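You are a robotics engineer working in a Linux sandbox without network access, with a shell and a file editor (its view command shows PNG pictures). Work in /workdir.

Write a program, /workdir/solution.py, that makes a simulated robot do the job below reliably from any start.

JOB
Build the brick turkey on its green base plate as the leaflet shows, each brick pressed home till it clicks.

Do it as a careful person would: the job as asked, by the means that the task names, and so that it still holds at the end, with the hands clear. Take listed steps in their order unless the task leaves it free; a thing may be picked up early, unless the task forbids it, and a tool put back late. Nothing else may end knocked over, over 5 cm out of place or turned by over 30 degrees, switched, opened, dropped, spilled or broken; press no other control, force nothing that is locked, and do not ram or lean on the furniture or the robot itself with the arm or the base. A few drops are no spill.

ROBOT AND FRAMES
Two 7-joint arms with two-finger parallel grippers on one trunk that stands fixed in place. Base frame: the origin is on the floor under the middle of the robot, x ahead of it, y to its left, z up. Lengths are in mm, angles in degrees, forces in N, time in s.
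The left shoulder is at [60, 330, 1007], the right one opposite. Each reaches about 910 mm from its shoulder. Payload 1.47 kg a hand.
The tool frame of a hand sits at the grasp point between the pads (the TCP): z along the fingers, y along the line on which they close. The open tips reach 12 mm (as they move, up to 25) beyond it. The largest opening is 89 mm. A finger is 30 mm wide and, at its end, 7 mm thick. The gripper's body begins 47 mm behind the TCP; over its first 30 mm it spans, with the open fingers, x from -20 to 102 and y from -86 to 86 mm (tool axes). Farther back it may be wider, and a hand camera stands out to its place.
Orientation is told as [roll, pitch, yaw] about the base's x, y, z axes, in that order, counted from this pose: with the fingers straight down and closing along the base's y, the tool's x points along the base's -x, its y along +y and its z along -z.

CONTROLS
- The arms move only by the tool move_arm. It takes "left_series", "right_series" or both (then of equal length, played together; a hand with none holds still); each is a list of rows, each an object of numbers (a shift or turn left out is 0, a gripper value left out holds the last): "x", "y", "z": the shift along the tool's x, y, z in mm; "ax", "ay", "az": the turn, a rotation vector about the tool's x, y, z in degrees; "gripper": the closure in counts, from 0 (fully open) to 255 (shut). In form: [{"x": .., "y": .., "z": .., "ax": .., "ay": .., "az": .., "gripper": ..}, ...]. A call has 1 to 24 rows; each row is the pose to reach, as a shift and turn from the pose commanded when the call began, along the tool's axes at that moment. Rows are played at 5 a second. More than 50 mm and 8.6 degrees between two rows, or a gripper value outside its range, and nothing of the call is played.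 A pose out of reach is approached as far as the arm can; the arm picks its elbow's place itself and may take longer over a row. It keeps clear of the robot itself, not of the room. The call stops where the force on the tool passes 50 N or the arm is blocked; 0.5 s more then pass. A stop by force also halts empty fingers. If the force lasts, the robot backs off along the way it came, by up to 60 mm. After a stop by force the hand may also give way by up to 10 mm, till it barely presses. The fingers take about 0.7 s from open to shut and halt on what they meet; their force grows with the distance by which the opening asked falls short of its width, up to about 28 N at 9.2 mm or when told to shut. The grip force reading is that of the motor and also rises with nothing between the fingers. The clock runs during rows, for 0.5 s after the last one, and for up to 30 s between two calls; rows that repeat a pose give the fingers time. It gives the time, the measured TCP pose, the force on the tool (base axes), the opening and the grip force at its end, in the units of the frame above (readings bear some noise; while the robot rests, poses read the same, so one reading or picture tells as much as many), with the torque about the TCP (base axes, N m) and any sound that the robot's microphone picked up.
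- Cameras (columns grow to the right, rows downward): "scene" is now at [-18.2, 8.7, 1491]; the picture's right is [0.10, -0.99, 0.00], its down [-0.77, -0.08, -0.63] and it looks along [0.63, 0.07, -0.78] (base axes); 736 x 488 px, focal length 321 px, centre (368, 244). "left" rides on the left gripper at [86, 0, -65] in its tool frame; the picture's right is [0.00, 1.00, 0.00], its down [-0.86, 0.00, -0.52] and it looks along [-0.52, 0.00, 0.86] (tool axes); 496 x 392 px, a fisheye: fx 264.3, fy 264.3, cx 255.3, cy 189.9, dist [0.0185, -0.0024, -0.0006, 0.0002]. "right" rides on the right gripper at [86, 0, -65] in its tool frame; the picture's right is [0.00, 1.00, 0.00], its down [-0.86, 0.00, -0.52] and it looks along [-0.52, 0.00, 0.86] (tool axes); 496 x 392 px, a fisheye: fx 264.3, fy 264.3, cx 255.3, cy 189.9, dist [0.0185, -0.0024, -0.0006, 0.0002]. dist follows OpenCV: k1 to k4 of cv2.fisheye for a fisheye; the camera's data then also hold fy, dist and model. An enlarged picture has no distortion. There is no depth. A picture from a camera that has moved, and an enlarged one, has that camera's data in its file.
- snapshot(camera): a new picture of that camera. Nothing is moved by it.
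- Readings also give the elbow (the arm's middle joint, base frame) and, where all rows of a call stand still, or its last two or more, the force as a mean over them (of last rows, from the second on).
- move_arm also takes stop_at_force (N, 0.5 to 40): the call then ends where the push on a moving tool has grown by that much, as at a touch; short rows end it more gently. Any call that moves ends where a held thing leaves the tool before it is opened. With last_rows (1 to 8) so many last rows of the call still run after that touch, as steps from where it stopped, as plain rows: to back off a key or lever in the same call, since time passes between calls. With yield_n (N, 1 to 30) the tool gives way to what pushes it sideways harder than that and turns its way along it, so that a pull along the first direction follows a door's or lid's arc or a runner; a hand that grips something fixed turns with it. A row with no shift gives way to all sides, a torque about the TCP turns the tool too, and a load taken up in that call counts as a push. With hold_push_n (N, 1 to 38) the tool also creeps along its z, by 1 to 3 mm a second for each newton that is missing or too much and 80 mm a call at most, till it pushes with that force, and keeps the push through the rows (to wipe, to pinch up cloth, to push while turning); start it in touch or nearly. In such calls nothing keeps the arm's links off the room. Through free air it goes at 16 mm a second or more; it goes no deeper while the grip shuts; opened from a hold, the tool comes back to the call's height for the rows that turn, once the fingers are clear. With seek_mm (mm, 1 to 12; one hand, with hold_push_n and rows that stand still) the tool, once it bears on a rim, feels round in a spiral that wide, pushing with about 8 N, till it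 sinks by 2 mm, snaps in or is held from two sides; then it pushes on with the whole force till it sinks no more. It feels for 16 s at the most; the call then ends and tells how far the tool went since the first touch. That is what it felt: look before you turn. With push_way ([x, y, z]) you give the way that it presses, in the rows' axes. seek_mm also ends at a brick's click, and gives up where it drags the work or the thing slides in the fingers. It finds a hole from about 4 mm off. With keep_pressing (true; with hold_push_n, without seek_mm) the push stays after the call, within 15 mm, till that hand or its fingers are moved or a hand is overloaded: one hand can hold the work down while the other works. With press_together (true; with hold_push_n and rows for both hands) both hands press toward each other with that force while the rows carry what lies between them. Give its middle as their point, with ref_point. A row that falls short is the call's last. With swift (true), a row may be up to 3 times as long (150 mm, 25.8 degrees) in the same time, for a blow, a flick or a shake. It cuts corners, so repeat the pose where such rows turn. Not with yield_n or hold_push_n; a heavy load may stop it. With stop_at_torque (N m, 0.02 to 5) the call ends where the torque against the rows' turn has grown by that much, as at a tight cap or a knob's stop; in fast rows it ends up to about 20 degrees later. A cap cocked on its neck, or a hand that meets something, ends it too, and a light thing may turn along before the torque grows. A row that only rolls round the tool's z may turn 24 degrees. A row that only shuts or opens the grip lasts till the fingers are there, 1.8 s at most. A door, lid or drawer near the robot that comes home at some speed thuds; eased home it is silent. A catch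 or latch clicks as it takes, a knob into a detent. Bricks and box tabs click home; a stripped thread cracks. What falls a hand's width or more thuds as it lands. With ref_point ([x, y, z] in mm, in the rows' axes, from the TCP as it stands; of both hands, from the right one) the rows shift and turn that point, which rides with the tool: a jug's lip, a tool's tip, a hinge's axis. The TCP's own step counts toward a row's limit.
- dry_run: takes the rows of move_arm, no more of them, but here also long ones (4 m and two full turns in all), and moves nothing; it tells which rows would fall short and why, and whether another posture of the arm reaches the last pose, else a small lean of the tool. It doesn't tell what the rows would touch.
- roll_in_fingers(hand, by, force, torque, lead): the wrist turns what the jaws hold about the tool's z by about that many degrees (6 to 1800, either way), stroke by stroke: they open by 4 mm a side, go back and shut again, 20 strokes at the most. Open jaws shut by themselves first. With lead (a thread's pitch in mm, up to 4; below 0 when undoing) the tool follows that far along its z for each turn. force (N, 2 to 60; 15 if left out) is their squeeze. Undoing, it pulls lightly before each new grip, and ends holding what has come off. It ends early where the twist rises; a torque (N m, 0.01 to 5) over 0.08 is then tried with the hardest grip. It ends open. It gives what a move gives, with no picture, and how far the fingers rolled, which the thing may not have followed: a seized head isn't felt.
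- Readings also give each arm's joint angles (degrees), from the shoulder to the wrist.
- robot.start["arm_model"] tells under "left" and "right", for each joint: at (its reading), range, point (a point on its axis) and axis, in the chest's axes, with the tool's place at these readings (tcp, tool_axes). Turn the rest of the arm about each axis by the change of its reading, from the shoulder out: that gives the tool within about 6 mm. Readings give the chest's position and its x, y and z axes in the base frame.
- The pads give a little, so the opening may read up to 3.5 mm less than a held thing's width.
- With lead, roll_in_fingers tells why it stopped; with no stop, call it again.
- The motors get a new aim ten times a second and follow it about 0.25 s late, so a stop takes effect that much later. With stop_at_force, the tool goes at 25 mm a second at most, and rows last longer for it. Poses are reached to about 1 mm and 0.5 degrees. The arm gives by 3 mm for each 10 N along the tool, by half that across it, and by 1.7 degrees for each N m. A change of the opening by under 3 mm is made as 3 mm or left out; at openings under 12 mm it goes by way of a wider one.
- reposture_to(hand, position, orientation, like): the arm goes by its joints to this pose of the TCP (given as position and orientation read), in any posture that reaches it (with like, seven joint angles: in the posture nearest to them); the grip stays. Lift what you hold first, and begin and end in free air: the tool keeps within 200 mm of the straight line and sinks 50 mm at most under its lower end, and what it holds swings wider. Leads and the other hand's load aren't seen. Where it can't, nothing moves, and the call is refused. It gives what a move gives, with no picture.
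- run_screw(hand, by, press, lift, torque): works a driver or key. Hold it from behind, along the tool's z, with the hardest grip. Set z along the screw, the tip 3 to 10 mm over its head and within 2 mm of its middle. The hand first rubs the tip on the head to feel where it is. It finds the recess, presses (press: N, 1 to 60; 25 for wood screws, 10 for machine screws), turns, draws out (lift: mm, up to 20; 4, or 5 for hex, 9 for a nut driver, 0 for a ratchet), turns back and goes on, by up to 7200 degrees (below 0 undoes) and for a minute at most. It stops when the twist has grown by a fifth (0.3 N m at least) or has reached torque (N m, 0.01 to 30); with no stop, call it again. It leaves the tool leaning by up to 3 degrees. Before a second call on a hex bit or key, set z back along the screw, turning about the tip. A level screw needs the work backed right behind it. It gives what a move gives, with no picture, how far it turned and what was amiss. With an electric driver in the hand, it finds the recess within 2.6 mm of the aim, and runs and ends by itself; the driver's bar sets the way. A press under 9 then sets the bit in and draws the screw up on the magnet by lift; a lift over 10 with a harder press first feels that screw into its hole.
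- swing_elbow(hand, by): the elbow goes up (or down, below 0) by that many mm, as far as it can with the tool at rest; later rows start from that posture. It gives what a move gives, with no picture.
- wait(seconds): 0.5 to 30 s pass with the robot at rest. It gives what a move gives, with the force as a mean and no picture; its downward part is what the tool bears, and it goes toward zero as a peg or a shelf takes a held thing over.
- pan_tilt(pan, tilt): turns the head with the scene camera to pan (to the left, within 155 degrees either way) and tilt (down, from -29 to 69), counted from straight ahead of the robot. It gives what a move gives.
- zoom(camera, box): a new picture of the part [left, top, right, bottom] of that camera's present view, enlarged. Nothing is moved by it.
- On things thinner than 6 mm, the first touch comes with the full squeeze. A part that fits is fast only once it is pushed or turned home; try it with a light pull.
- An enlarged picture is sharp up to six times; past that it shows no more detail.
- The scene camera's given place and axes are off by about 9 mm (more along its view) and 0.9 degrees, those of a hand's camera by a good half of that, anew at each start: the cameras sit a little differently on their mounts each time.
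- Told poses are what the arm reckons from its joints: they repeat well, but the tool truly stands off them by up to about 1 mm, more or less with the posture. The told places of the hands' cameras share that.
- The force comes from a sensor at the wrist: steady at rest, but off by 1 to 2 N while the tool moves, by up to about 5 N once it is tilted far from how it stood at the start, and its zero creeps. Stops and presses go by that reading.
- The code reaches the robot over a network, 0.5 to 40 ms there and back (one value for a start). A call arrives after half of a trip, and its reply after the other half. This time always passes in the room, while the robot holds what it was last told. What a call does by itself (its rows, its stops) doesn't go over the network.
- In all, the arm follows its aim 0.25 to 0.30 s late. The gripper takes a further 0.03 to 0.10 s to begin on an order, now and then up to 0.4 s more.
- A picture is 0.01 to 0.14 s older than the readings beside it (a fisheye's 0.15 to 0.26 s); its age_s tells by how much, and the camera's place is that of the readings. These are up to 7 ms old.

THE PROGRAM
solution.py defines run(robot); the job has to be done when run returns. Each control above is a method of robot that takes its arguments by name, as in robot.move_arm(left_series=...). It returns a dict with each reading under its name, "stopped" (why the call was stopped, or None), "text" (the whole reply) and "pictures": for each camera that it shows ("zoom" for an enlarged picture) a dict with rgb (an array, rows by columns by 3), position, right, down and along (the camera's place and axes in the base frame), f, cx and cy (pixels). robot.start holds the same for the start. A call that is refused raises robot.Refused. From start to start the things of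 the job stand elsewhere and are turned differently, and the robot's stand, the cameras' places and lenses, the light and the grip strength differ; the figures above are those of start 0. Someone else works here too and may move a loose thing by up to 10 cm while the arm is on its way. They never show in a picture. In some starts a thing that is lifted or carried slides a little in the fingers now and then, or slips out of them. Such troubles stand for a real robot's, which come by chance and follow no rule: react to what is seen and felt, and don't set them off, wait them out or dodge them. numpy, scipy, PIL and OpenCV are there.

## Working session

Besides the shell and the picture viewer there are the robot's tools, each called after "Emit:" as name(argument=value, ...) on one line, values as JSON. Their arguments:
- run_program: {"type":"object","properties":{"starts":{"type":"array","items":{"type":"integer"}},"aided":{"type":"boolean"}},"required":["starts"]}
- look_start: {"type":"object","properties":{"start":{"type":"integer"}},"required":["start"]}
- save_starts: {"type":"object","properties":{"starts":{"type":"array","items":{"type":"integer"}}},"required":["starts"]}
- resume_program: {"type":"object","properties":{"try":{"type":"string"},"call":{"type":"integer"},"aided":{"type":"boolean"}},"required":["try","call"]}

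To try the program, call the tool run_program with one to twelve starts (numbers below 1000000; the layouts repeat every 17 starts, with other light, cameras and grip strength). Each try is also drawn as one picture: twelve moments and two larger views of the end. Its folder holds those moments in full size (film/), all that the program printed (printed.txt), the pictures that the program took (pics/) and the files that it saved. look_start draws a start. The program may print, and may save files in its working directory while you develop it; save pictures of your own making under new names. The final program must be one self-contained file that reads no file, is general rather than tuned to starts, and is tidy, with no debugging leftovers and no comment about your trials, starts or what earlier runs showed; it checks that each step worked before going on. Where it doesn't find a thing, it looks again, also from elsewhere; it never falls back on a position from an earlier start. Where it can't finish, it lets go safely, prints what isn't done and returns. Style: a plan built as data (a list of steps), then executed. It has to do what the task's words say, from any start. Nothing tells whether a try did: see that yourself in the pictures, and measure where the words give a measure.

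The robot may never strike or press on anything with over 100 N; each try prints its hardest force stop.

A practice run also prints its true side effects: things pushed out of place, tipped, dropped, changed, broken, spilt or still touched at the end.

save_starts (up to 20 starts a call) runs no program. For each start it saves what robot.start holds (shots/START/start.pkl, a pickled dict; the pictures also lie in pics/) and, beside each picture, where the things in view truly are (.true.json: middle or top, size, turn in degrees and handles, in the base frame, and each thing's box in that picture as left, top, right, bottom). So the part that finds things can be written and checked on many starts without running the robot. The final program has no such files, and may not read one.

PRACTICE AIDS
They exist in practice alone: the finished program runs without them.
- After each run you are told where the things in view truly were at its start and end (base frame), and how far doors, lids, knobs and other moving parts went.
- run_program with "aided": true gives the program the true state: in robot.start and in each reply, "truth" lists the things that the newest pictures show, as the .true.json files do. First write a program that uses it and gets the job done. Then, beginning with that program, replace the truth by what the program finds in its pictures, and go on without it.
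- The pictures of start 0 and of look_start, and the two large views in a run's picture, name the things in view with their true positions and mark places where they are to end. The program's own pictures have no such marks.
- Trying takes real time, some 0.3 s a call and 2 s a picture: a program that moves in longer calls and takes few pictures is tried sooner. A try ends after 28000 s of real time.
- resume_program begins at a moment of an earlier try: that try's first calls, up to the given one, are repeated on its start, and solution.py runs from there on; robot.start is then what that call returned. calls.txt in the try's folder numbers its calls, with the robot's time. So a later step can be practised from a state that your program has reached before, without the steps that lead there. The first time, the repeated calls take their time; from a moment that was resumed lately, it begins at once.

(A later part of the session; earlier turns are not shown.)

```bash
cd /workdir && wc -l src/*.py && cat src/00_head.py src/10_geometry.py src/20_kinds.py src/25_plan.py src/30_view.py
```

```text
   25 src/00_head.py
  150 src/10_geometry.py
   13 src/20_kinds.py
   43 src/25_plan.py
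  118 src/30_view.py
  212 src/40_find.py
  206 src/45_bench.py
  219 src/50_arm.py
   79 src/55_grips.py
  515 src/60_build.py
 1580 total
"""Builds the brick turkey of the leaflet on its green base plate.

Lengths are in mm, angles in degrees, forces in N, and poses are 4 x 4 matrices in the base frame.
"""
from collections import Counter
from contextlib import suppress
from dataclasses import dataclass
from functools import cache, cached_property
from itertools import product

import cv2
import numpy as np
from numpy.linalg import inv, norm
from scipy.optimize import least_squares
from scipy.spatial import ConvexHull
from scipy.spatial.distance import cdist
from scipy.spatial.transform import Rotation

PITCH, PLAY = 16.0, 0.3
BRICK_H, PLATE_H, SLOPE_LIP = 19.2, 6.4, 6.8
STUD_H, STUD_R, HOLE_R = 4.15, 4.6, 2.9
TABLE_GUESS, MAT_THICKNESS = 750.0, 8.0
UP = np.array([0.0, 0.0, 1.0])


# ---------------------------------------------------------------- poses

def pose(position=(0, 0, 0), yaw=0.0, tilt=(0, 0, 0)):
    """A 4 x 4 pose: turned by yaw about z, then by the rotation vector tilt (degrees)."""
    matrix = np.eye(4)
    turn = Rotation.from_rotvec(tilt, degrees=True) * Rotation.from_euler("z", yaw, degrees=True)
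    matrix[:3, :3] = turn.as_matrix()
    matrix[:3, 3] = position
    return matrix


def apply(frame, points):
    return np.asarray(points) @ frame[:3, :3].T + frame[:3, 3]


def nudged(frame, change):
    """The frame shifted by change[:3] and turned about its origin by change[3:], in outer axes."""
    result = pose(tilt=change[3:]) @ frame
    result[:3, 3] = frame[:3, 3] + change[:3]
    return result


def raised(frame, height):
    return pose((0, 0, height)) @ frame


def difference(frame, reference):
    """The change that nudges reference into frame."""
    turn = Rotation.from_matrix(frame[:3, :3] @ reference[:3, :3].T).as_rotvec(degrees=True)
    return np.r_[frame[:3, 3] - reference[:3, 3], turn]


def yaw_of(frame):
    return np.degrees(np.arctan2(frame[1, 0] - frame[0, 1], frame[0, 0] + frame[1, 1]))


def tilt_of(frame):
    return np.degrees(np.arccos(np.clip(frame[2, 2], -1, 1)))


def levelled(frame, height):
    return pose((*frame[:2, 3], height), yaw_of(frame))


def wrapped(angle):
    return (angle + 180) % 360 - 180


def heading(angle):
    return np.array([np.cos(np.radians(angle)), np.sin(np.radians(angle))])


# ---------------------------------------------------------------- shapes

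class Solid:
    """A convex body."""

    def __init__(self, corners):
        self.corners = np.array(corners, float)
        self.planes = np.unique(ConvexHull(self.corners).equations.round(6), axis=0)

    @classmethod
    def box(cls, xs, ys, zs):
        return cls(list(product(xs, ys, zs)))

    def distance(self, points):
        """About how far the points lie outside; negative inside."""
        return (points @ self.planes[:, :3].T + self.planes[:, 3]).max(axis=1)

    def hides(self, points, eye):
        """Whether the sight lines from the points to the eye pass through the body."""
        start = points @ self.planes[:, :3].T + self.planes[:, 3] + 0.15
        rate = (eye - points) @ self.planes[:, :3].T
        crossing = -start / np.where(abs(rate) < 1e-9, 1e-9, rate)
        enter = np.where(rate < 0, crossing, 0).max(axis=1).clip(0)
        leave = np.where(rate >= 0, crossing, 1).min(axis=1)
        return enter < leave


class Kind:
    """A kind of brick. Its origin is the middle of its underside, x runs along its length,
    and a slope falls toward +x."""

    def __init__(self, name, colour, length, width, height, form="box"):
        self.name, self.colour, self.height, self.form = name, colour, height, form
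        self.half = np.array([length, width]) * PITCH / 2 - PLAY
        self.radius = self.half[0] if form == "round" else float(np.hypot(*self.half))
        self.period = 360 if form == "slope" else 90 if length == width else 180
        cells = [(np.arange(n) - (n - 1) / 2) * PITCH for n in (length, width)]
        self.studs = np.array([c for c in product(*cells) if form != "slope" or c[0] < 0])
        x, y = self.half
        if form == "round":
            outline = [(*(x * heading(a)), 0) for a in range(0, 360, 10)]
            depth = (0, 0, height)
        else:
            roof = [(x, SLOPE_LIP), (0, height)] if form == "slope" else [(x, height)]
            outline = [(a, -y, b) for a, b in [(-x, height), (-x, 0), (x, 0)] + roof]
            depth = (0, 2 * y, 0)
        outline, depth = np.array(outline, float), np.array(depth, float)
        self.body = Solid(np.r_[outline, outline + depth])
        tops = [(*(stud + STUD_R * heading(a)), height + STUD_H) for stud in self.studs for a in range(0, 360, 90)]
        points = np.r_[self.body.corners, tops]
        self.hull = points[ConvexHull(points).vertices]
        edges = self._body_edges(outline, depth)
        self.on_stud = np.arange(len(edges) + len(rims := self._stud_rims())) >= len(edges)
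        self.points, self.tangents, *self.faces = np.array(edges + rims).transpose(1, 0, 2)

    @staticmethod
    def _body_edges(outline, depth):
        """Points along the edges of a prism, each with its direction and its two faces' normals."""
        axis = depth / norm(depth)
        sides = np.roll(outline, -1, axis=0) - outline
        normals = np.cross(sides, axis) / norm(sides, axis=1)[:, None]
        normals *= np.sign(normals[0] @ (outline[0] - outline.mean(axis=0)))
        edges = []
        for i, (corner, side, normal) in enumerate(zip(outline, sides, normals)):
            for start, line, other in ((corner, side, -axis), (corner + depth, side, axis),
                                       (corner, depth, normals[i - 1])):
                count = max(1, round(norm(line) / 2))
                edges += [(start + line * (k + 0.5) / count, line / norm(line), normal, other)
                          for k in range(count)]
        return edges

    def _stud_rims(self):
        rims = []
        for centre, (radius, facing, count) in product(self.studs, ((STUD_R, 1, 12), (HOLE_R, -1, 8))):
            for angle in np.arange(count) * 360 / count:
                out = np.r_[heading(angle), 0]
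                rims.append((np.r_[centre, self.height + STUD_H] + radius * out,
                             np.cross(UP, out), UP, facing * out))
        return rims

    def distinct(self, tilts):
        """Those of the tilts that no symmetry of the brick turns into one another."""
        return [t for t in tilts if np.degrees(np.arctan2(t[1], t[0])).round() % 360 < self.period]

    def facing(self, eye):
        """Which edge points show as an edge from this eye: creases that face it, and outlines."""
        a, b = (((eye - self.points) * normal).sum(axis=1) > 0 for normal in self.faces)
        crease = (self.faces[0] * self.faces[1]).sum(axis=1) < 0.9
        return np.where(crease, a | b, a ^ b)

    def hides(self, points, eye):
        hidden = self.body.hides(points, eye)
        for level in (self.height + STUD_H, self.height + STUD_H / 2):
            share = (level - points[:, 2]) / (eye[2] - points[:, 2])
            through = points[:, :2] + share[:, None] * (eye[:2] - points[:, :2])
            near = cdist(through, self.studs).min(axis=1) < STUD_R + 0.3
            hidden |= near & (share > 1e-3) & (share < 1)
        return hidden


BASE = Kind("green base plate", "green", 8, 6, PLATE_H)
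ORANGE_PLATE = Kind("orange 2x4 plate", "orange", 4, 2, PLATE_H)
ORANGE_4 = Kind("orange 2x4 brick", "orange", 4, 2, BRICK_H)
BROWN_4 = Kind("brown 2x4 brick", "brown", 4, 2, BRICK_H)
BROWN_2 = Kind("brown 2x2 brick", "brown", 2, 2, BRICK_H)
RED_3 = Kind("red 2x3 brick", "red", 3, 2, BRICK_H)
RED_2 = Kind("red 2x2 brick", "red", 2, 2, BRICK_H)
YELLOW_4 = Kind("yellow 2x4 brick", "yellow", 4, 2, BRICK_H)
YELLOW_SLOPE = Kind("yellow sloped brick", "yellow", 2, 2, BRICK_H, "slope")
YELLOW_PLATE = Kind("yellow 2x3 plate", "yellow", 3, 2, PLATE_H)
BLACK_ROUND = Kind("black round brick", "black", 2, 2, BRICK_H, "round")


# ---------------------------------------------------------------- the plan

@dataclass(frozen=True)
class Step:
    """One brick of the leaflet. The base plate's x runs along its length and its y toward the tail."""
    number: int                     # the leaflet's step
    kind: Kind
    centre: tuple                   # in studs from the middle of the plate
    level: float                    # of its underside, above the plate
    turn: float = 0
    hand_turns: tuple = (0, 180)    # the ways that the hand may stand over the plate
    hand_shift: tuple = (0, 0)      # off the brick's middle: over its support, and clear of its neighbours
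    away: tuple = (0, 0)            # the side on which it comes down clear of its neighbours
    force: float = 28.0             # less on the tips of the tail, which would be levered off

    @property
    def place(self):
        return pose((*(PITCH * np.array(self.centre)), BASE.height + self.level), self.turn)

    def __str__(self):
        return f"step {self.number} ({self.kind.name})"


FRONT = (90,)
PLAN = [
    Step(2, ORANGE_PLATE, (0, -2), 0),
    Step(3, BROWN_4, (0, 0), 0, hand_turns=FRONT, away=(0, 1)),
    Step(3, BROWN_4, (0, 2), 0, hand_turns=(90, 270), away=(0, 1)),
    Step(4, RED_3, (-1.5, 2), BRICK_H, hand_shift=(5, 0)),
    Step(4, RED_3, (1.5, 2), BRICK_H, hand_shift=(-5, 0), away=(1, 0)),
    Step(5, BROWN_4, (0, 0), BRICK_H, hand_turns=FRONT, hand_shift=(0, -3), away=(0, -1)),
    Step(6, ORANGE_4, (-2, 2), 2 * BRICK_H, hand_shift=(6, 0)),
    Step(6, ORANGE_4, (2, 2), 2 * BRICK_H, hand_shift=(-6, 0), away=(1, 0)),
    Step(7, YELLOW_4, (0, 2), 3 * BRICK_H),
    Step(7, YELLOW_SLOPE, (-3, 2), 3 * BRICK_H, turn=180, hand_shift=(-2, 0), away=(-1, 0), force=19),
    Step(7, YELLOW_SLOPE, (3, 2), 3 * BRICK_H, hand_shift=(2, 0), away=(1, 0), force=19),
    Step(8, RED_2, (0, 0), 2 * BRICK_H, hand_turns=FRONT, hand_shift=(0, -5), away=(0, -1)),
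    Step(9, YELLOW_PLATE, (0, -0.5), 3 * BRICK_H, turn=90, hand_turns=FRONT, hand_shift=(0, 6), away=(0, -1)),
    Step(10, BROWN_2, (0, 0), 3 * BRICK_H + PLATE_H, hand_turns=FRONT, hand_shift=(0, -3), away=(0, -1)),
    Step(11, BLACK_ROUND, (0, 0), 4 * BRICK_H + PLATE_H, hand_turns=FRONT),
]


# ---------------------------------------------------------------- pictures

def camera_frame(picture):
    """The camera's told pose: x to the right, y down and z ahead."""
    frame = pose(picture["position"])
    axes = np.c_[picture["right"], picture["down"], picture["along"]]
    frame[:3, :3] = Rotation.from_matrix(axes).as_matrix()
    return frame


class View:
    """An undistorted picture with its camera, whose told pose is put right by correction."""

    def __init__(self, picture, correction=np.eye(4)):
        self.told = camera_frame(picture)
        self.frame = self.told @ correction
        self.focal = picture["f"]
        self.centre = np.array([picture["cx"], picture["cy"]]) - 0.5
        self.rgb = picture["rgb"].astype(np.float32)
        self.size = np.array(self.rgb.shape[1::-1])
        smooth = cv2.GaussianBlur(self.rgb, (0, 0), 0.7)
        self.slopes = [cv2.Sobel(smooth, cv2.CV_32F, *d, scale=1 / 8) for d in ((1, 0), (0, 1))]
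        self.level = cv2.GaussianBlur(norm(self.rgb, axis=2), (0, 0), 4) + 25

    @property
    def eye(self):
        return self.frame[:3, 3]

    def project(self, points, frame=None):
        local = apply(inv(self.frame if frame is None else frame), points)
        return self.centre + self.focal * local[..., :2] / np.maximum(local[..., 2:], 1)

    def contains(self, pixels, margin=3):
        return ((pixels > margin) & (pixels < self.size - 1 - margin)).all(axis=-1)

    def scale(self, point):
        """Pixels to the mm at this point."""
        return self.focal / max(1, (point - self.eye) @ self.frame[:3, 2])

    def edges_across(self, pixels, normals, reach):
        """The edges that lines through the pixels cross: their offsets and their strengths (0..1)."""
        steps = np.arange(-np.ceil(reach) - 1, np.ceil(reach) + 2)
        line = (pixels[:, None] + steps[:, None] * normals[:, None]).astype(np.float32)
        dx, dy = (cv2.remap(slope, line, None, cv2.INTER_LINEAR) for slope in self.slopes)
        nx, ny = normals.T[:, :, None, None]
        across, along = norm(dx * nx + dy * ny, axis=2), norm(dx * ny - dy * nx, axis=2)
        before, here, after = across[:, :-2], across[:, 1:-1], across[:, 2:]
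        peak = (here > before) & (here >= after)
        offsets = steps[1:-1] + peak * 0.5 * (after - before) / np.maximum(2 * here - before - after, 1e-6)
        level = cv2.remap(self.level, pixels[:, None].astype(np.float32), None, cv2.INTER_LINEAR,
                          borderMode=cv2.BORDER_REPLICATE)
        contrast = (peak * (here - 1.5 * along[:, 1:-1]).clip(0) / level) ** 2
        return offsets, contrast / (contrast + EDGE_CONTRAST ** 2)


EDGE_CONTRAST = 0.025


class Outline:
    """The edges that a view should show of a rigid group of parts, each a (kind, pose in the group)."""

    def __init__(self, view, parts, frame, blinds=()):
        """blinds are (shape, pose in the base frame) of other things that may be in the way."""
        self.view = view
        columns = []
        for index, (kind, place) in enumerate(parts):
            shown = kind.facing(apply(inv(frame @ place), view.eye))
            columns.append((apply(place, kind.points[shown]), kind.tangents[shown] @ place[:3, :3].T,
                            kind.on_stud[shown], np.full(shown.sum(), index)))
        columns = [np.concatenate(column) for column in zip(*columns)]
        points = apply(frame, columns[0])
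        hidden = np.zeros(len(points), bool)
        for shape, place in [(kind, frame @ place) for kind, place in parts] + list(blinds):
            back = inv(place)
            hidden |= shape.hides(apply(back, points), apply(back, view.eye))
        inside = view.contains(view.project(points))
        self.in_view = inside[~hidden].mean() if not hidden.all() else 0.0
        self.points, self.tangents, self.on_stud, self.part = (c[inside & ~hidden] for c in columns)

    def match(self, frame, blur, which=slice(None)):
        """For each point: its pixel and normal, the offset of the picture's edge, and a weight."""
        points = self.points[which]
        pixels = self.view.project(apply(frame, points))
        ahead = self.view.project(apply(frame, points + 0.1 * self.tangents[which])) - pixels
        normals = ahead[:, ::-1] * [1, -1] / np.maximum(norm(ahead, axis=1), 1e-9)[:, None]
        offsets, strengths = self.view.edges_across(pixels, normals, 2.5 * blur)
        chances = strengths * np.exp(-0.5 * (offsets / blur) ** 2)
        total = chances.sum(axis=1)
        return pixels, normals, (chances * offsets).sum(axis=1) / (total + 1e-9), total / (total + 0.25)

    def fit(self, frame, prior, spread, blurs):
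        """Draws the pose onto the picture's edges, from coarse to fine (blurs, in mm), while it
        is held to the prior with the given spread in each of its six coordinates."""
        scale = self.view.scale(frame[:3, 3])
        stiffness = np.diag(1 / np.square(spread))
        for blur in blurs:
            which = ~self.on_stud if blur > 1.3 else np.ones(len(self.points), bool)
            if which.sum() < 8:
                continue
            blur = max(blur * scale, 0.7)
            for _ in range(3):
                pixels, normals, offsets, weights = self.match(frame, blur, which)
                moved = (self.view.project(apply(nudged(frame, 0.01 * d), self.points[which]))
                         for d in np.eye(6))
                rates = np.array([((m - pixels) * normals).sum(axis=1) / 0.01 for m in moved]).T
                weighted = rates.T * weights / blur ** 2
                pull = weighted @ offsets + stiffness @ difference(prior, frame)
                frame = nudged(frame, np.linalg.solve(weighted @ rates + stiffness, pull))
        return frame

    def support(self, frame, which=slice(None)):
        """The share of the edges that the picture bears out."""
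        if len(self.points[which]) < 8:
            return 0.0
        blur = max(0.3 * self.view.scale(frame[:3, 3]), 0.7)
        return float(self.match(frame, blur, which)[3].mean() / 0.8)
```

```bash
cd /workdir && cat src/40_find.py src/45_bench.py
```

```text
# ---------------------------------------------------------------- finding things

# Ranges of hue, saturation and brightness, with the mat taken as white.
COLOURS = {
    "green": ((100, 170), (0.35, 1.0), (0.15, 2.0)),
    "red": ((-15, 12), (0.55, 1.0), (0.20, 2.0)),
    "orange": ((13, 31), (0.73, 1.0), (0.33, 2.0)),
    "yellow": ((32, 55), (0.68, 1.0), (0.33, 2.0)),
    "brown": ((5, 36), (0.16, 0.73), (0.10, 0.52)),
    "black": ((-60, 300), (0.00, 0.33), (0.00, 0.3)),
    "white": ((-60, 300), (0.00, 0.13), (0.62, 2.0)),
}
CLEARLY_SEEN, BARELY_SEEN = 0.68, 0.52
COARSE, MEDIUM, FINE = (3, 2, 1.4), (1, 0.6), (0.4, 0.3)


def corners_of(parts, frame):
    return np.concatenate([apply(frame @ place, kind.hull) for kind, place in parts])


class Sighting:
    """A group of parts fitted to a view, starting from a guess that is good to a few mm."""

    def __init__(self, view, parts, guess, spread, blinds=()):
        self.view, self.parts = view, parts
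        outline = Outline(view, parts, guess, blinds)
        fits = [outline.fit(guess, guess, spread, blurs) for blurs in (COARSE + MEDIUM, MEDIUM)]
        rough = max(fits, key=outline.support)
        self.outline = Outline(view, parts, rough, blinds)
        self.frame = self.outline.fit(rough, guess, spread, FINE)
        self.support = self.outline.support(self.frame)
        self.body_support = self.outline.support(self.frame, ~self.outline.on_stud)

    @property
    def evidence(self):
        """Grows with the length of the edges that the picture bears out, less those it doesn't."""
        return len(self.outline.points) * (self.support - 0.5)

    @property
    def corners(self):
        return corners_of(self.parts, self.frame)

    def steadied(self, expected, tilt_limit, height_limit=0.0):
        """The pose fitted anew with the expected tilt and height, as far as they lie within these
        limits of what was seen: a picture tells them less well than the rest."""
        change = difference(self.frame, expected)
        if norm(change[3:5]) > tilt_limit:
            return self.frame
        free = np.array([1, 1, abs(change[2]) > height_limit, 0, 0, 1])
        guess = nudged(expected, change * free)
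        return self.outline.fit(guess, guess, np.where(free, 3, 0.03), MEDIUM + FINE)


class Chart:
    """A view redrawn from above, at one cell to the mm, on the level plane through centre."""

    def __init__(self, view, centre, reach):
        self.view, self.level = view, centre[2]
        self.corner = centre[:2] - reach
        self.places = np.mgrid[:2 * reach[0] + 1, :2 * reach[1] + 1].transpose(1, 2, 0) + self.corner
        pixels = view.project(np.insert(self.places, 2, self.level, axis=2)).astype(np.float32)
        self.seen = view.contains(pixels)
        smooth = cv2.GaussianBlur(view.rgb, (0, 0), 0.5 * max(1, view.scale(centre)))
        self.rgb = cv2.remap(smooth, pixels, None, cv2.INTER_LINEAR, borderMode=cv2.BORDER_REPLICATE)

    @cached_property
    def edges(self):
        """For each of eight directions, how strong an edge runs that way at or beside each cell."""
        dx, dy = np.gradient(self.rgb, axis=(0, 1))
        level = cv2.GaussianBlur(norm(self.rgb, axis=2), (0, 0), 3) + 25
        layers = []
        for tx, ty in (heading(22.5 * i).astype(np.float32) for i in range(8)):
            across, along = norm(dx * ty - dy * tx, axis=2), norm(dx * tx + dy * ty, axis=2)
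            contrast = ((across - 1.5 * along).clip(0) / level) ** 2
            strength = self.seen * contrast / (contrast + (2 * EDGE_CONTRAST) ** 2)
            layers.append(cv2.GaussianBlur(cv2.dilate(strength, np.ones((2, 2))), (0, 0), 0.7))
        return np.array(layers)

    @cached_property
    def hsv(self):
        pixels = self.rgb[self.seen]
        white = np.median(pixels[pixels[:, 2] >= np.percentile(pixels[:, 2], 88)], axis=0)
        hsv = cv2.cvtColor(self.rgb / white, cv2.COLOR_RGB2HSV)
        hsv[..., 0] = (hsv[..., 0] + 60) % 360 - 60
        return hsv

    def coloured(self, colour):
        low, high = np.transpose(COLOURS[colour])
        return self.seen & ((self.hsv >= low) & (self.hsv <= high)).all(axis=2)

    def covered(self, points, margin=0):
        """The cells behind the convex hull of the points, and within margin of it."""
        mask = np.zeros(self.seen.shape, np.uint8)
        hull = cv2.convexHull(self.cells(points)[:, ::-1].round().astype(np.int32))
        cv2.fillConvexPoly(mask, hull, 1)
        if margin:
            cv2.polylines(mask, [hull], True, 1, 2 * margin)
        return mask > 0

    def cells(self, points):
        """Where the points appear on the chart."""
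        eye = self.view.eye
        return eye[:2] + (self.level - eye[2]) / (points[:, 2:] - eye[2]) * (points[:, :2] - eye[:2]) - self.corner

    def search(self, parts, frames, shifts, blinds=(), count=3):
        """Tries each frame at each shift, and gives the poses whose edges match best."""
        results = []
        for frame in frames:
            outline = Outline(self.view, parts, frame, blinds)
            pick = slice(None, None, 1 + len(outline.points) // 400)
            points, tangents = outline.points[pick], outline.tangents[pick]
            if len(points) < 20:
                continue
            cells = self.cells(apply(frame, points))
            ahead = self.cells(apply(frame, points + tangents)) - cells
            direction = np.round(np.arctan2(ahead[:, 1], ahead[:, 0]) * 8 / np.pi).astype(int) % 8
            at = (np.round(cells).astype(int) + shifts[:, None]).clip(0, np.array(self.seen.shape) - 1)
            scores = self.edges[direction, at[..., 0], at[..., 1]].mean(axis=1)
            results.append((scores.max(), pose((*shifts[scores.argmax()], 0)) @ frame))
        return [frame for _, frame in sorted(results, key=lambda result: -result[0])[:count]]


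def turned(frame, turns):
    return [nudged(frame, np.array([0, 0, 0, 0, 0, turn])) for turn in turns]


def spot(view, parts, guesses, radius, spread, blinds=()):
    """The best sighting of the parts within radius of one of the guesses, or None."""
    size = int(radius + parts[0][0].radius + 45)
    chart = Chart(view, apply(guesses[0], (0, 0, parts[0][0].height)), (size, size))
    shifts = np.array([s for s in product(range(-radius, radius + 1, 2), repeat=2) if np.hypot(*s) <= radius])
    frames = guesses[:1] + chart.search(parts, guesses, shifts, blinds)
    best = max((Sighting(view, parts, frame, spread, blinds) for frame in frames), key=lambda s: s.support)
    return best if min(best.support, best.body_support) > BARELY_SEEN else None


def calibrate(sightings, frame, frame_spread, camera_spread):
    """The correction of a camera's told pose, and the pose of one thing, that agree best with
    its sightings of that thing. Also gives the mean misfit in pixels."""
    seen = []
    for sighting in sightings:
        view, outline = sighting.view, sighting.outline
        pixels, normals, offsets, weights = outline.match(sighting.frame, max(0.7, 0.3 * view.scale(frame[:3, 3])))
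        seen.append((view, outline.points, pixels + normals * offsets[:, None], normals * np.sqrt(weights)[:, None]))

    def misfits(x):
        correction, placed = nudged(np.eye(4), x[:6]), nudged(frame, x[6:])
        return np.concatenate([((view.project(apply(placed, points), view.told @ correction) - pixels)
                                * normals).sum(axis=1) for view, points, pixels, normals in seen])

    spread = np.r_[camera_spread, frame_spread]
    x = least_squares(lambda x: np.r_[misfits(x * spread) / 5, x], np.zeros(12)).x * spread
    return nudged(np.eye(4), x[:6]), nudged(frame, x[6:]), float(abs(misfits(x)).mean())


def share(mask, width):
    """How much of the square round each cell is set."""
    return cv2.blur(mask.astype(np.float32), (width, width))


def largest_patch(mask):
    count, labels, stats, _ = cv2.connectedComponentsWithStats((share(mask, 7) > 0.7).astype(np.uint8))
    return labels == 1 + stats[1:, cv2.CC_STAT_AREA].argmax() if count > 1 else np.zeros_like(mask)


def resting(kind, place, yaw, tilt):
    """The pose of a brick that is tilted and turned so, and rests on the place."""
    frame = pose(yaw=yaw) @ pose(tilt=tilt)
    corners = apply(frame, kind.hull)
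    frame[:3, 3] = place - np.r_[apply(frame, (0, 0, kind.height / 2))[:2], corners[:, 2].min()]
    return frame


UPRIGHT = [(0, 0, 0)]
LEANING = [(*(18 * heading(angle)), 0) for angle in range(0, 360, 90)]
TUMBLED = [(*(90 * heading(angle)), 0) for angle in range(0, 360, 90)] + [(180, 0, 0)]


def identify(chart, kinds, tilts, place, shifts, blinds):
    """Sightings of bricks of these kinds, with these tilts, near the place."""
    sightings = []
    for kind in kinds:
        parts, yaws = [(kind, np.eye(4))], range(0, kind.period if tilts is UPRIGHT else 360, 10)
        frames = [resting(kind, place, yaw, tilt) for yaw, tilt in product(yaws, kind.distinct(tilts))]
        sightings += [Sighting(chart.view, parts, frame, (8, 8, 4, 8, 8, 10), blinds)
                      for frame in chart.search(parts, frames, shifts, blinds)]
    return [sighting for sighting in sightings if sighting.outline.in_view > 0.9]


def find_bricks(chart, kinds, tilts, level, free, blinds):
    """Sightings of loose bricks at the patches of their colours on the free cells of the chart."""
    found = []
    for colour in COLOURS:
        candidates = [kind for kind in kinds if kind.colour == colour]
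        left = chart.coloured(colour) & free
        while candidates and (filled := share(left, 23)).max() > 0.5:
            peak = np.array(np.unravel_index(filled.argmax(), filled.shape))
            shifts = np.argwhere(filled[::2, ::2] > 0.35) * 2 - peak
            place = np.r_[peak + chart.corner, level]
            sightings = identify(chart, candidates, tilts, place, shifts[norm(shifts, axis=1) < 32], blinds)
            for sighting in sightings:
                inside, rim = chart.covered(sighting.corners), chart.covered(sighting.corners, 6)
                spill = left[rim & ~chart.covered(sighting.corners, 1)].mean()
                sighting.support -= 0.3 * max(0, spill - 0.1) + 0.3 * max(0, 0.5 - left[inside].mean())
            left &= norm(chart.places - place[:2], axis=2) > 22
            best = max(sightings, key=lambda sighting: sighting.evidence, default=None)
            if best and best.support > BARELY_SEEN:
                found.append(best)
                left &= ~chart.covered(best.corners, 4)
    return found


# ---------------------------------------------------------------- what lies where

LEAFLET_LEAN = 0.45


@dataclass(eq=False)
class Brick:
    kind: Kind
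    frame: np.ndarray

    @property
    def centre(self):
        return apply(self.frame, (0, 0, self.kind.height / 2))

    @property
    def corners(self):
        return apply(self.frame, self.kind.hull)


class Bench:
    """What is known of the table: the mat, the model on it, the loose bricks and other things."""

    def __init__(self):
        self.level = TABLE_GUESS
        self.mat = None
        self.base = None
        self.built = [(BASE, np.eye(4))]
        self.loose = []
        self.mirages = []
        self.clutter = np.zeros((0, 3))

    @property
    def top(self):
        return self.level + corners_of(self.built, np.eye(4))[:, 2].max()

    def model_blinds(self):
        return [(kind, self.base @ place) for kind, place in self.built]

    def on_model(self, brick):
        """Whether the brick lies on the model or right beside it."""
        points = apply(inv(self.base) @ brick.frame, brick.kind.points)
        return (abs(points[:, :2]) < BASE.half + 8).all(axis=1).any()

    def collides(self, brick):
        """Whether a brick in this pose would be inside the model or another brick."""
        core = brick.centre + 0.5 * (brick.corners - brick.centre)
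        parts = self.model_blinds() + [(other.kind, other.frame) for other in self.loose]
        return any(kind.body.distance(apply(inv(frame), core)).min() < 0 for kind, frame in parts)

    def inside_mat(self, place):
        """How far the place lies inside the mat's edge."""
        return cv2.pointPolygonTest(self.mat, tuple(map(float, place[:2])), True)

    def places(self, margin, spacing):
        """A grid of places on the mat, this far inside its edge."""
        grid = self.mat.mean(axis=0) + spacing * np.mgrid[-50:51, -50:51].reshape(2, -1).T
        return grid[[self.inside_mat(place) > margin for place in grid]]

    def room(self, hand, opening, ignore=None):
        """The least gap between the gripper in this pose and the things round it."""
        parts = [(b.kind, b.frame) for b in self.loose if b is not ignore] + self.model_blinds()
        points = [apply(frame, kind.points) for kind, frame in parts if norm(frame[:2, 3] - hand[:2, 3]) < 220]
        if not points:
            return np.inf
        local = apply(inv(hand), np.concatenate(points))
        return min(solid.distance(local).min() for solid in hand_solids(round(opening)))

    def room_to_clutter(self, hand, opening=50):
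        """The same for the things behind the mat."""
        local = apply(inv(hand), self.clutter[norm(self.clutter[:, :2] - hand[:2, 3], axis=1) < 200])
        return min(solid.distance(local).min(initial=np.inf) for solid in hand_solids(round(opening)))

    def room_below(self, hand, opening):
        """The same for the mat and the table."""
        corners = apply(hand, np.concatenate([solid.corners for solid in hand_solids(round(opening))]))
        low = corners[corners[:, 2] < self.level + 10]
        return min((c[2] - self.level + MAT_THICKNESS * (self.inside_mat(c) < -3) for c in low), default=np.inf)

    def leeway(self, hand, opening, brick):
        """The least of these gaps for a gripper that takes the brick; it may come down to the floor."""
        return min(self.room(hand, opening, brick), self.room_to_clutter(hand, opening) - 1,
                   self.room_below(hand, opening) + 3)

    def cruise(self, place):
        """The height at which the TCP, with a brick below it, passes over everything at this place."""
        nearness = 1 if self.base is None else np.clip((230 - norm(place - self.base[:2, 3])) / 80, 0, 1)
        return self.level + 82 + nearness * max(0, self.top - self.level - 34)

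    def find_mat(self, view):
        """Takes the mat's outline from a wide view, and gives the place where most green is."""
        chart = Chart(view, np.array([600.0, 0.0, self.level]), (400, 800))
        mat = chart.places[largest_patch(chart.coloured("white"))].astype(np.float32)
        if len(mat) < 20000:
            raise Setback("the mat isn't in view")
        self.mat = cv2.boxPoints(cv2.minAreaRect(mat))
        near = chart.covered(np.insert(self.mat, 2, self.level, axis=1), 20)
        green = chart.coloured("green") & near
        peak = chart.places.reshape(-1, 2)[share(green, 151).argmax()]
        green &= norm(chart.places - peak, axis=2) < 130
        if green.sum() < 200:
            raise Setback("the base plate isn't in view")
        return np.r_[(chart.places[green].min(axis=0) + chart.places[green].max(axis=0)) / 2, self.level]

    def find_model(self, view, near):
        guesses = turned(pose(near), range(0, 180 if len(self.built) == 1 else 360, 6))
        if self.base is not None and norm(self.base[:3, 3] - near) < 60:
            guesses.insert(0, self.base)
        sighting = spot(view, self.built, guesses, 50, (10, 10, 15, 1, 1, 10))
        if sighting is None:
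            raise Setback("the base plate isn't in view")
        self.place_model(sighting.frame)
        return sighting

    def place_model(self, frame):
        """While the plate is bare, its front is chosen as the long side away from the robot."""
        self.base = frame @ pose(yaw=180) if len(self.built) == 1 and frame[0, 1] > 0 else frame

    def find_clutter(self, chart):
        """The cells beside and behind the mat that show big things: white ones, or finely patterned."""
        pattern = np.minimum(*(share(chart.edges[i] > 0.3, 25) for i in (0, 4))) > 0.08
        things = pattern | (share(chart.coloured("white"), 9) > 0.8)
        things &= chart.places[..., 0] > self.mat[:, 0].mean()
        things &= ~chart.covered(np.insert(self.mat, 2, self.level, axis=1), 12)
        _, labels, stats, _ = cv2.connectedComponentsWithStats(things.astype(np.uint8))
        return things & (stats[labels, cv2.CC_STAT_AREA] > 5000)

    def walls(self, chart, things):
        """Points on the outside of those things: the white leaflet leans back, the rest stands upright."""
        rim = things & (share(things, 3) < 1) & (chart.places.sum(axis=2).round() % 4 == 0)
        leaning = share(chart.coloured("white") & things, 61)[rim] > 0.05
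        feet = np.insert(chart.places[rim], 2, self.level, axis=1)
        return np.concatenate([feet + height * (UP + np.outer(leaning, (LEAFLET_LEAN, 0, 0)))
                               for height in range(0, 200, 25)])

    def hidden(self, brick, eye):
        """Whether the brick lies on the model, or partly behind it as seen from this eye."""
        return self.on_model(brick) or any(
            kind.body.hides(apply(inv(frame), brick.corners), apply(inv(frame), eye)).any()
            for kind, frame in self.model_blinds()[1:])

    def find_loose(self, charts, wanted):
        """Finds the wanted bricks (a list of kinds): the upright ones first, then those that aren't.
        Bricks that the model hides are taken to lie where they were."""
        clutter = [self.find_clutter(chart) for chart in charts]
        self.clutter = np.concatenate([self.walls(chart, things) for chart, things in zip(charts, clutter)])
        kept = [brick for brick in self.loose if self.hidden(brick, charts[0].view.eye)]
        wanted = Counter(wanted) - Counter(brick.kind for brick in kept)
        found, sure = [], []
        for tilts in (UPRIGHT, LEANING, TUMBLED):
            missing = wanted - Counter(sighting.parts[0][0] for sighting in sure)
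            for chart, things in zip(charts, clutter):
                free = chart.covered(np.insert(self.mat, 2, self.level, axis=1), 200) & (share(things, 15) < 0.1)
                free &= chart.places[..., 0] > self.mat[:, 0].min() - 45
                for corners in [s.corners for s in sure + kept] + [corners_of([p], self.base) for p in self.built[1:]]:
                    free &= ~chart.covered(corners, 3)
                found += find_bricks(chart, missing, tilts, self.level - 3, free, self.model_blinds())
            chosen = self.choose([sighting for sighting in found if not self.is_mirage(sighting)], wanted)
            sure = [sighting for sighting in chosen if sighting.support > CLEARLY_SEEN]
        self.loose = kept + [self.rested(sighting) for sighting in chosen]

    def is_mirage(self, sighting):
        """Whether a close look has found no such brick there."""
        return any(brick.kind is sighting.parts[0][0] and norm((brick.frame - sighting.frame)[:3, 3]) < 15
                   for brick in self.mirages)

    @staticmethod
    def choose(sightings, wanted):
        """The best sightings: one for a place, and no more of a kind than are wanted."""
        chosen, missing = [], Counter(wanted)
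        for sighting in sorted(sightings, key=lambda sighting: -sighting.evidence):
            kind, middle = sighting.parts[0][0], sighting.corners.mean(axis=0)
            if missing[kind] > 0 and all(norm((middle - s.corners.mean(axis=0))[:2]) > 24 for s in chosen):
                missing[kind] -= 1
                chosen.append(sighting)
        return chosen

    def rested(self, sighting):
        """The brick of a sighting from afar, slid along the line of sight until it rests on something."""
        brick = Brick(sighting.parts[0][0], sighting.frame)
        flat = tilt_of(brick.frame) < 6 and self.inside_mat(brick.centre) > 0
        gap = sighting.corners[:, 2].min() - (self.level if flat else self.level - MAT_THICKNESS + 1)
        if abs(gap) < 20:
            sight = brick.centre - sighting.view.eye
            brick.frame = pose(-gap * sight / sight[2]) @ brick.frame
        return brick

    def find_stray(self, view, place, kinds, blinds):
        """Looks round the place for one more brick of these kinds, on the mat or on top of the model."""
        rests = {(frame[2, 3] + kind.height + STUD_H).round() for kind, frame in self.model_blinds()}
        found = []
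        for tilts in (UPRIGHT, LEANING, TUMBLED):
            for level in [self.level - 3, *rests]:
                chart = Chart(view, np.r_[place, level + 11], (170, 170))
                free = chart.seen.copy()
                if level > self.level:
                    free &= (abs(apply(inv(self.base), np.insert(chart.places, 2, level, axis=2))[..., :2])
                             < BASE.half + 20).all(axis=2)
                for brick in self.loose:
                    free &= ~chart.covered(brick.corners, 3)
                found += [s for s in find_bricks(chart, kinds, tilts, level, free, blinds + self.model_blinds())
                          if not self.collides(Brick(s.parts[0][0], s.frame))]
            best = max(found, key=lambda sighting: sighting.evidence, default=None)
            if best and best.support > CLEARLY_SEEN:
                return self.loose.append(Brick(best.parts[0][0], best.frame))
```

```bash
cd /workdir && cat src/50_arm.py src/55_grips.py
```

```text
# ---------------------------------------------------------------- the arms

SHOULDER = np.array([60.0, 330.0, 1007.0])
ARM_LENGTH, WRIST_OFFSET, HAND_LENGTH = 648.0, 76.0, 247.0
TWIST_LIMIT = 162.0
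PARK, PARK_YAW, PARK_JOINTS = (260.0, 500.0, 1000.0), 120.0, [-40, -45, 0, 147, 0, 78, -100]
MAX_OPENING, FINGER_WIDTH = 89.0, 30.0
ARM_STIFFNESS, PRESS_SLANT = 1.25, 0.22
ROW_SHIFT, ROW_TURN, ROWS_PER_CALL = 44.0, 8.0, 20
TOOL_AXES = np.diag([-1.0, 1.0, -1.0, 1.0])


class Setback(Exception):
    """Something didn't go as meant, so the step has to begin anew."""


def tip_length(opening):
    """How far the fingertips reach beyond the TCP."""
    return np.interp(opening, (0, 19, 31, 40, 50, 65, 75, 89), (24.2, 24.9, 24.6, 24.1, 22.8, 19.7, 17.1, 11.9))


@cache
def hand_solids(opening):
    """The gripper's shape in the hand frame: camera and body, fingers, knuckles."""
    tip, pad = -tip_length(opening), opening / 2
    finger = [(pad, tip), (pad + 7, tip), (pad + 11, tip + 36), (pad, tip + 36)]
    knuckle = [(pad, tip + 36), (pad + 20, tip + 36), (pad + 42, tip + 55), (pad + 42, 120), (0, 120)]
    return [Solid.box((-105, 20), (-42, 42), (47, 300)), Solid.box((-50, 50), (-50, 50), (77, 300))] + [
        Solid([(x, side * y, z) for x in (-half, half) for y, z in shape])
        for shape, half in ((finger, FINGER_WIDTH / 2), (knuckle, 20)) for side in (1, -1)]


def line(start, goal, step=ROW_SHIFT):
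    """The rows of a straight move."""
    change = difference(goal, start)
    count = int(np.ceil(max(norm(change[:3]) / step, norm(change[3:]) / ROW_TURN, 0.5)))
    return [nudged(start, change * (i + 1) / count) for i in range(count)]


def zoom(robot, camera, lens, frame, points):
    """An enlarged picture of the part of the camera's view that holds the points."""
    local = apply(inv(frame), points)
    aside = norm(local[:, :2], axis=1, keepdims=True) + 1e-9
    angle = np.arctan2(aside, local[:, 2:])
    spread = angle if lens.get("model") == "fisheye" else np.tan(angle.clip(0, 1.4))
    pixels = [lens["cx"], lens["cy"]] + lens["f"] * spread * local[:, :2] / aside
    size = np.array(lens["rgb"].shape[1::-1])
    low, high = pixels.min(axis=0).clip(0, size - 40), pixels.max(axis=0).clip(40, size)
    return robot.zoom(camera=camera, box=[float(v) for v in (*low, *high)])["pictures"]["zoom"]


class Arm:
    """One arm. Its hand frame sits at the TCP, with z up along the fingers, y along the line on
    which they close, and the camera on the -x side."""

    def __init__(self, robot, side, bench):
        self.robot, self.side, self.bench, self.readings = robot, side, bench, robot.start
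        self.sign = 1 if side == "left" else -1
        self.shoulder = SHOULDER * [1, self.sign, 1]
        self.lens = robot.start["pictures"][side]
        self.mount = inv(self.hand) @ camera_frame(self.lens)
        self.correction = np.eye(4)
        self.calibrated = self.parked = self.heard_pop = False
        self.aim, self.held, self.clicks = self.hand, None, 0

    def read(self, name):
        return self.readings[f"{self.side}_{name}"]

    @property
    def hand(self):
        frame = pose(self.read("position"))
        frame[:3, :3] = Rotation.from_euler("xyz", self.read("orientation"), degrees=True).as_matrix()
        return frame

    @property
    def inward(self):
        """The level direction from the hand toward the shoulder."""
        return np.r_[-heading(self.polar(self.aim)[1]), 0]

    def polar(self, hand):
        """A pose as seen from the shoulder: radius, azimuth, height, the wrist's twist from the
        middle of its range, and the lean as a rotation vector."""
        out = hand[:2, 3] - self.shoulder[:2]
        azimuth, yaw = np.degrees(np.arctan2(out[1], out[0])), yaw_of(hand)
        lean = difference(hand, pose(yaw=yaw))[3:]
        return np.r_[norm(out), azimuth, hand[2, 3], wrapped(yaw - azimuth - 180), lean]

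    def from_polar(self, values):
        radius, azimuth, height, twist, *lean = values
        return pose((*(self.shoulder[:2] + radius * heading(azimuth)), height), azimuth + twist + 180, lean)

    def slack(self, hand):
        """How much farther than this pose the arm could stretch."""
        wrist = apply(hand, (0, 0, HAND_LENGTH)) - self.shoulder
        along = wrist @ hand[:3, 2]
        return ARM_LENGTH - np.hypot(along, norm(wrist - along * hand[:3, 2]) - WRIST_OFFSET)

    def radius(self, place):
        return norm(np.asarray(place)[..., :2] - self.shoulder[:2], axis=-1)

    def reaches(self, hand):
        """A hand that leans far has to point away from the shoulder, and not be close to it."""
        slack, twist = self.slack(hand), abs(self.polar(hand)[3])
        return slack > 3 and twist < TWIST_LIMIT and (tilt_of(hand) < 35 or twist < 45 and slack < 330)

    def note(self, readings, aim):
        """Takes in a reply, and keeps track of the commanded pose, from which rows are counted.
        The arm reaches that pose only roughly, so the readings correct it only bit by bit."""
        self.readings = readings
        self.clicks += "click" in str(readings.get("heard"))
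        self.heard_pop |= "pop" in str(readings.get("heard"))
        miss = difference(self.hand, aim)
        pushing, astray = norm(self.read("ft_force")) > 5, norm(miss[:3]) > 2.5 or norm(miss[3:]) > 1.3
        self.aim = nudged(aim, miss * (0 if pushing else 1 if astray else 0.2))

    def play(self, poses, opening=None, **options):
        """Moves the hand through the poses. Returns why it stopped early, if it did."""
        self.parked = False
        grip = {} if opening is None else {"gripper": round(255 * (1 - opening / MAX_OPENING))}
        for first in range(0, len(poses), ROWS_PER_CALL):
            batch, back = poses[first:][:ROWS_PER_CALL], TOOL_AXES @ inv(self.aim)
            changes = [difference(back @ goal @ TOOL_AXES, np.eye(4)) for goal in batch]
            rows = [dict(zip(("x", "y", "z", "ax", "ay", "az"), map(float, c)), **grip) for c in changes]
            self.readings = self.robot.move_arm(**{f"{self.side}_series": rows}, **options)
            if stopped := self.readings["stopped"]:
                way, made = difference(batch[-1], self.aim), difference(self.hand, self.aim)
                self.note(self.readings, nudged(self.aim, way * (made[:3] @ way[:3]) / (way[:3] @ way[:3] + 1e-6)))
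                return stopped
            self.note(self.readings, batch[-1])
        return None

    def follow(self, poses, opening=None, **options):
        """Like play, where nothing should be in the way."""
        if stopped := self.play(poses, opening, **options):
            raise Setback(stopped)

    def move(self, goal, opening=None):
        self.follow(line(self.aim, goal), opening)

    def feel(self, goal, force=5.0, step=4.0):
        """Moves slowly toward the goal. Returns whether the hand met something on the way."""
        return bool(self.play(line(self.aim, goal, step), stop_at_force=force))

    def press(self, force):
        """Pushes down till the force is reached, slanting toward the shoulder, since the arm
        gives way outward. Returns whether a click was heard."""
        clicks, way = self.clicks, (PRESS_SLANT * self.inward - UP) * (force / ARM_STIFFNESS + 8)
        if not self.play([pose(way * (i + 1) / ROWS_PER_CALL) @ self.aim for i in range(ROWS_PER_CALL)],
                         stop_at_force=force):
            self.move(self.hand)
        return self.clicks > clicks

    def settle(self, goal, tolerances, point=(0, 0, 0)):
        """Comes down on the goal afresh until that point of the hand is within the tolerances
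        (sideways, in height) of its place, since the arm doesn't make steps under a mm."""
        for _ in range(5):
            miss = apply(goal, point) - apply(self.hand, point)
            if norm(miss[:2]) < tolerances[0] and abs(miss[2]) < tolerances[1]:
                return
            self.follow([raised(goal, 4), goal])

    def grip(self, opening):
        self.follow([self.hand], opening)
        return self.read("width")

    def let_go(self, play):
        """Opens the fingers by this much, and gives the brick that they held."""
        brick, self.held = Brick(self.held.kind, self.hand @ self.held.frame), None
        self.bench.loose.append(brick)
        self.grip(min(self.read("width") + play, MAX_OPENING))
        return brick

    def travel(self, goal, opening=None):
        """Goes round the shoulder to the goal, over what lies on the table and short of what stands behind."""
        start, end = self.polar(self.aim), self.polar(goal)
        wrist = self.sign * self.read("joint angles")[6]
        start[3] = wrist + wrapped(start[3] - wrist)
        change = end - start
        shift = norm([change[0], np.radians(change[1]) * max(start[0], end[0]), change[2]])
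        turn = np.hypot(change[1] + change[3], norm(change[4:]))
        if shift < 15 and turn < 15:
            return self.move(goal, opening)
        poses = [self.aim]
        for part in np.linspace(0, 1, 2 + int(max(shift / ROW_SHIFT, turn / ROW_TURN))):
            values = start + part * change
            while 0 < part < 1 and self.bench.room_to_clutter(self.from_polar(values)) < 15:
                values[0] -= 10
            way = self.from_polar(values)
            way = raised(way, max(0, self.bench.cruise(way[:2, 3]) - way[2, 3]))
            if part > 0:
                poses += line(poses[-1], way, ROW_SHIFT + 2)
            elif way[2, 3] > poses[-1][2, 3] + 3:
                poses += line(poses[-1], way) + [way]
        if poses[-1][2, 3] > goal[2, 3] + 1:
            poses += [poses[-1]] + line(poses[-1], goal)
        self.follow(poses[1:], opening)

    def park(self):
        """Takes the arm out of the way, and its elbow back up."""
        if self.parked:
            return
        position, yaw = np.array(PARK) * [1, self.sign, 1], PARK_YAW * self.sign
        self.travel(pose(position, yaw))
        if abs(self.read("joint angles")[2]) > 15:
            with suppress(self.robot.Refused):
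                self.note(self.robot.reposture_to(hand=self.side, position=position.tolist(),
                                                  orientation=[0, 0, yaw], like=PARK_JOINTS), pose(position, yaw))
        self.parked = True

    def look(self, points):
        self.note(self.robot.wait(seconds=0.5), self.aim)
        frame = self.hand @ self.mount @ self.correction
        return View(zoom(self.robot, self.side, self.lens, frame, points), self.correction)

    def blinds(self):
        """The parts of the gripper that can get in the camera's way."""
        return [(solid, self.hand) for solid in hand_solids(round(self.read("width")))[2:]]


# ---------------------------------------------------------------- grips

TIP_HEIGHT, PLATE_TIP_HEIGHT = 7.5, 1.7
LOOK_HEIGHT = 45.0
LEAN_RANGE = (-20, 55)


@dataclass
class Grip:
    """A way to hold a brick: the hand's pose in the brick's frame, and the width between the pads."""
    frame: np.ndarray
    width: float

    @property
    def tilt(self):
        """The brick's tilt when it is set down: none, unless the hand would have to lean too far."""
        axis, fingers = self.frame[:3, 1], self.frame[:3, 2]
        lean = np.degrees(np.arctan2(np.cross(UP, fingers) @ axis, fingers[2]))
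        return axis * (np.clip(lean, *LEAN_RANGE) - lean)


def falls_back(kind, tilt):
    """Whether a brick that is let go on an edge, with this tilt, falls away from upright."""
    if norm(tilt) < 5:
        return False
    corners = apply(pose(tilt=tilt), kind.hull - UP * kind.height / 2)
    return corners[corners[:, 2].argmin()] @ np.cross(tilt, UP) / norm(tilt) < 1.5


@dataclass
class Way:
    """A way to take a brick. frame is the brick's pose, or one that looks the same."""
    cost: float
    arm: Arm
    brick: Brick
    frame: np.ndarray
    grip: Grip
    opening: float


def grips_for(step):
    """The grips with which the step's brick can be put in its place."""
    kind, grips = step.kind, []
    shift = apply(pose(yaw=-step.turn), (*step.hand_shift, 0))[:2]
    height = TIP_HEIGHT if kind.height >= BRICK_H else PLATE_TIP_HEIGHT
    for turn in np.subtract(step.hand_turns, step.turn):
        width = 2 * kind.half[int(turn % 180 == 0)]
        grips.append(Grip(pose((*shift, height + tip_length(width)), turn), width))
    return grips


def grips_to_move(brick):
    """Grips that will do to carry a brick elsewhere, however it lies, each with a cost."""
    kind, axes, up = brick.kind, brick.frame[:3, :2].T, brick.frame[2, :3]
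    if kind.form == "round" and abs(up[2]) < 0.7:
        axes = [np.cross(brick.frame[:3, 2], UP)] * 2
    up = np.sign(up) * (abs(up) == abs(up).max())
    bottom, top = np.percentile(brick.corners[:, 2], (0, 100))
    for index, sign, lean, shift, rise in product((0, 1), (1, -1), (0, -11, 11, -20, 20), (0, -7, 7), range(0, 13, 3)):
        across, width = sign * axes[index] / norm(axes[index]), 2 * kind.half[index]
        if abs(across[2]) > 0.45:
            continue
        ahead = np.cross(across, UP) / norm(np.cross(across, UP))
        tips = pose(brick.centre + shift * ahead)
        tips[:3, :3] = np.c_[ahead, across, np.cross(ahead, across)] @ pose(tilt=(0, lean, 0))[:3, :3]
        tips[2, 3] = max(bottom + 1 + abs(tips[2, :2]) @ (15, width / 2 + 7), top - 35) + rise
        tips = inv(brick.frame) @ tips
        by_lip = kind.form == "slope" and index == 0 and up[2] > 0
        overlap = (SLOPE_LIP if by_lip else (kind.body.corners @ up).max()) - tips[:3, 3] @ up
        if overlap > 2:
            grip = Grip(tips @ pose(tip_length(width) * UP), width)
            cost = 5 * (abs(shift) + abs(lean) + abs(rise - 6)) + 150 * max(0, 5 - overlap) + 15 * max(0, 10 - overlap)
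            yield grip, cost + 10 * norm(grip.tilt) + 1000 * falls_back(kind, grip.tilt)


def symmetries(brick):
    return [brick.frame @ pose(yaw=turn) for turn in range(0, 360, brick.kind.period)]
```

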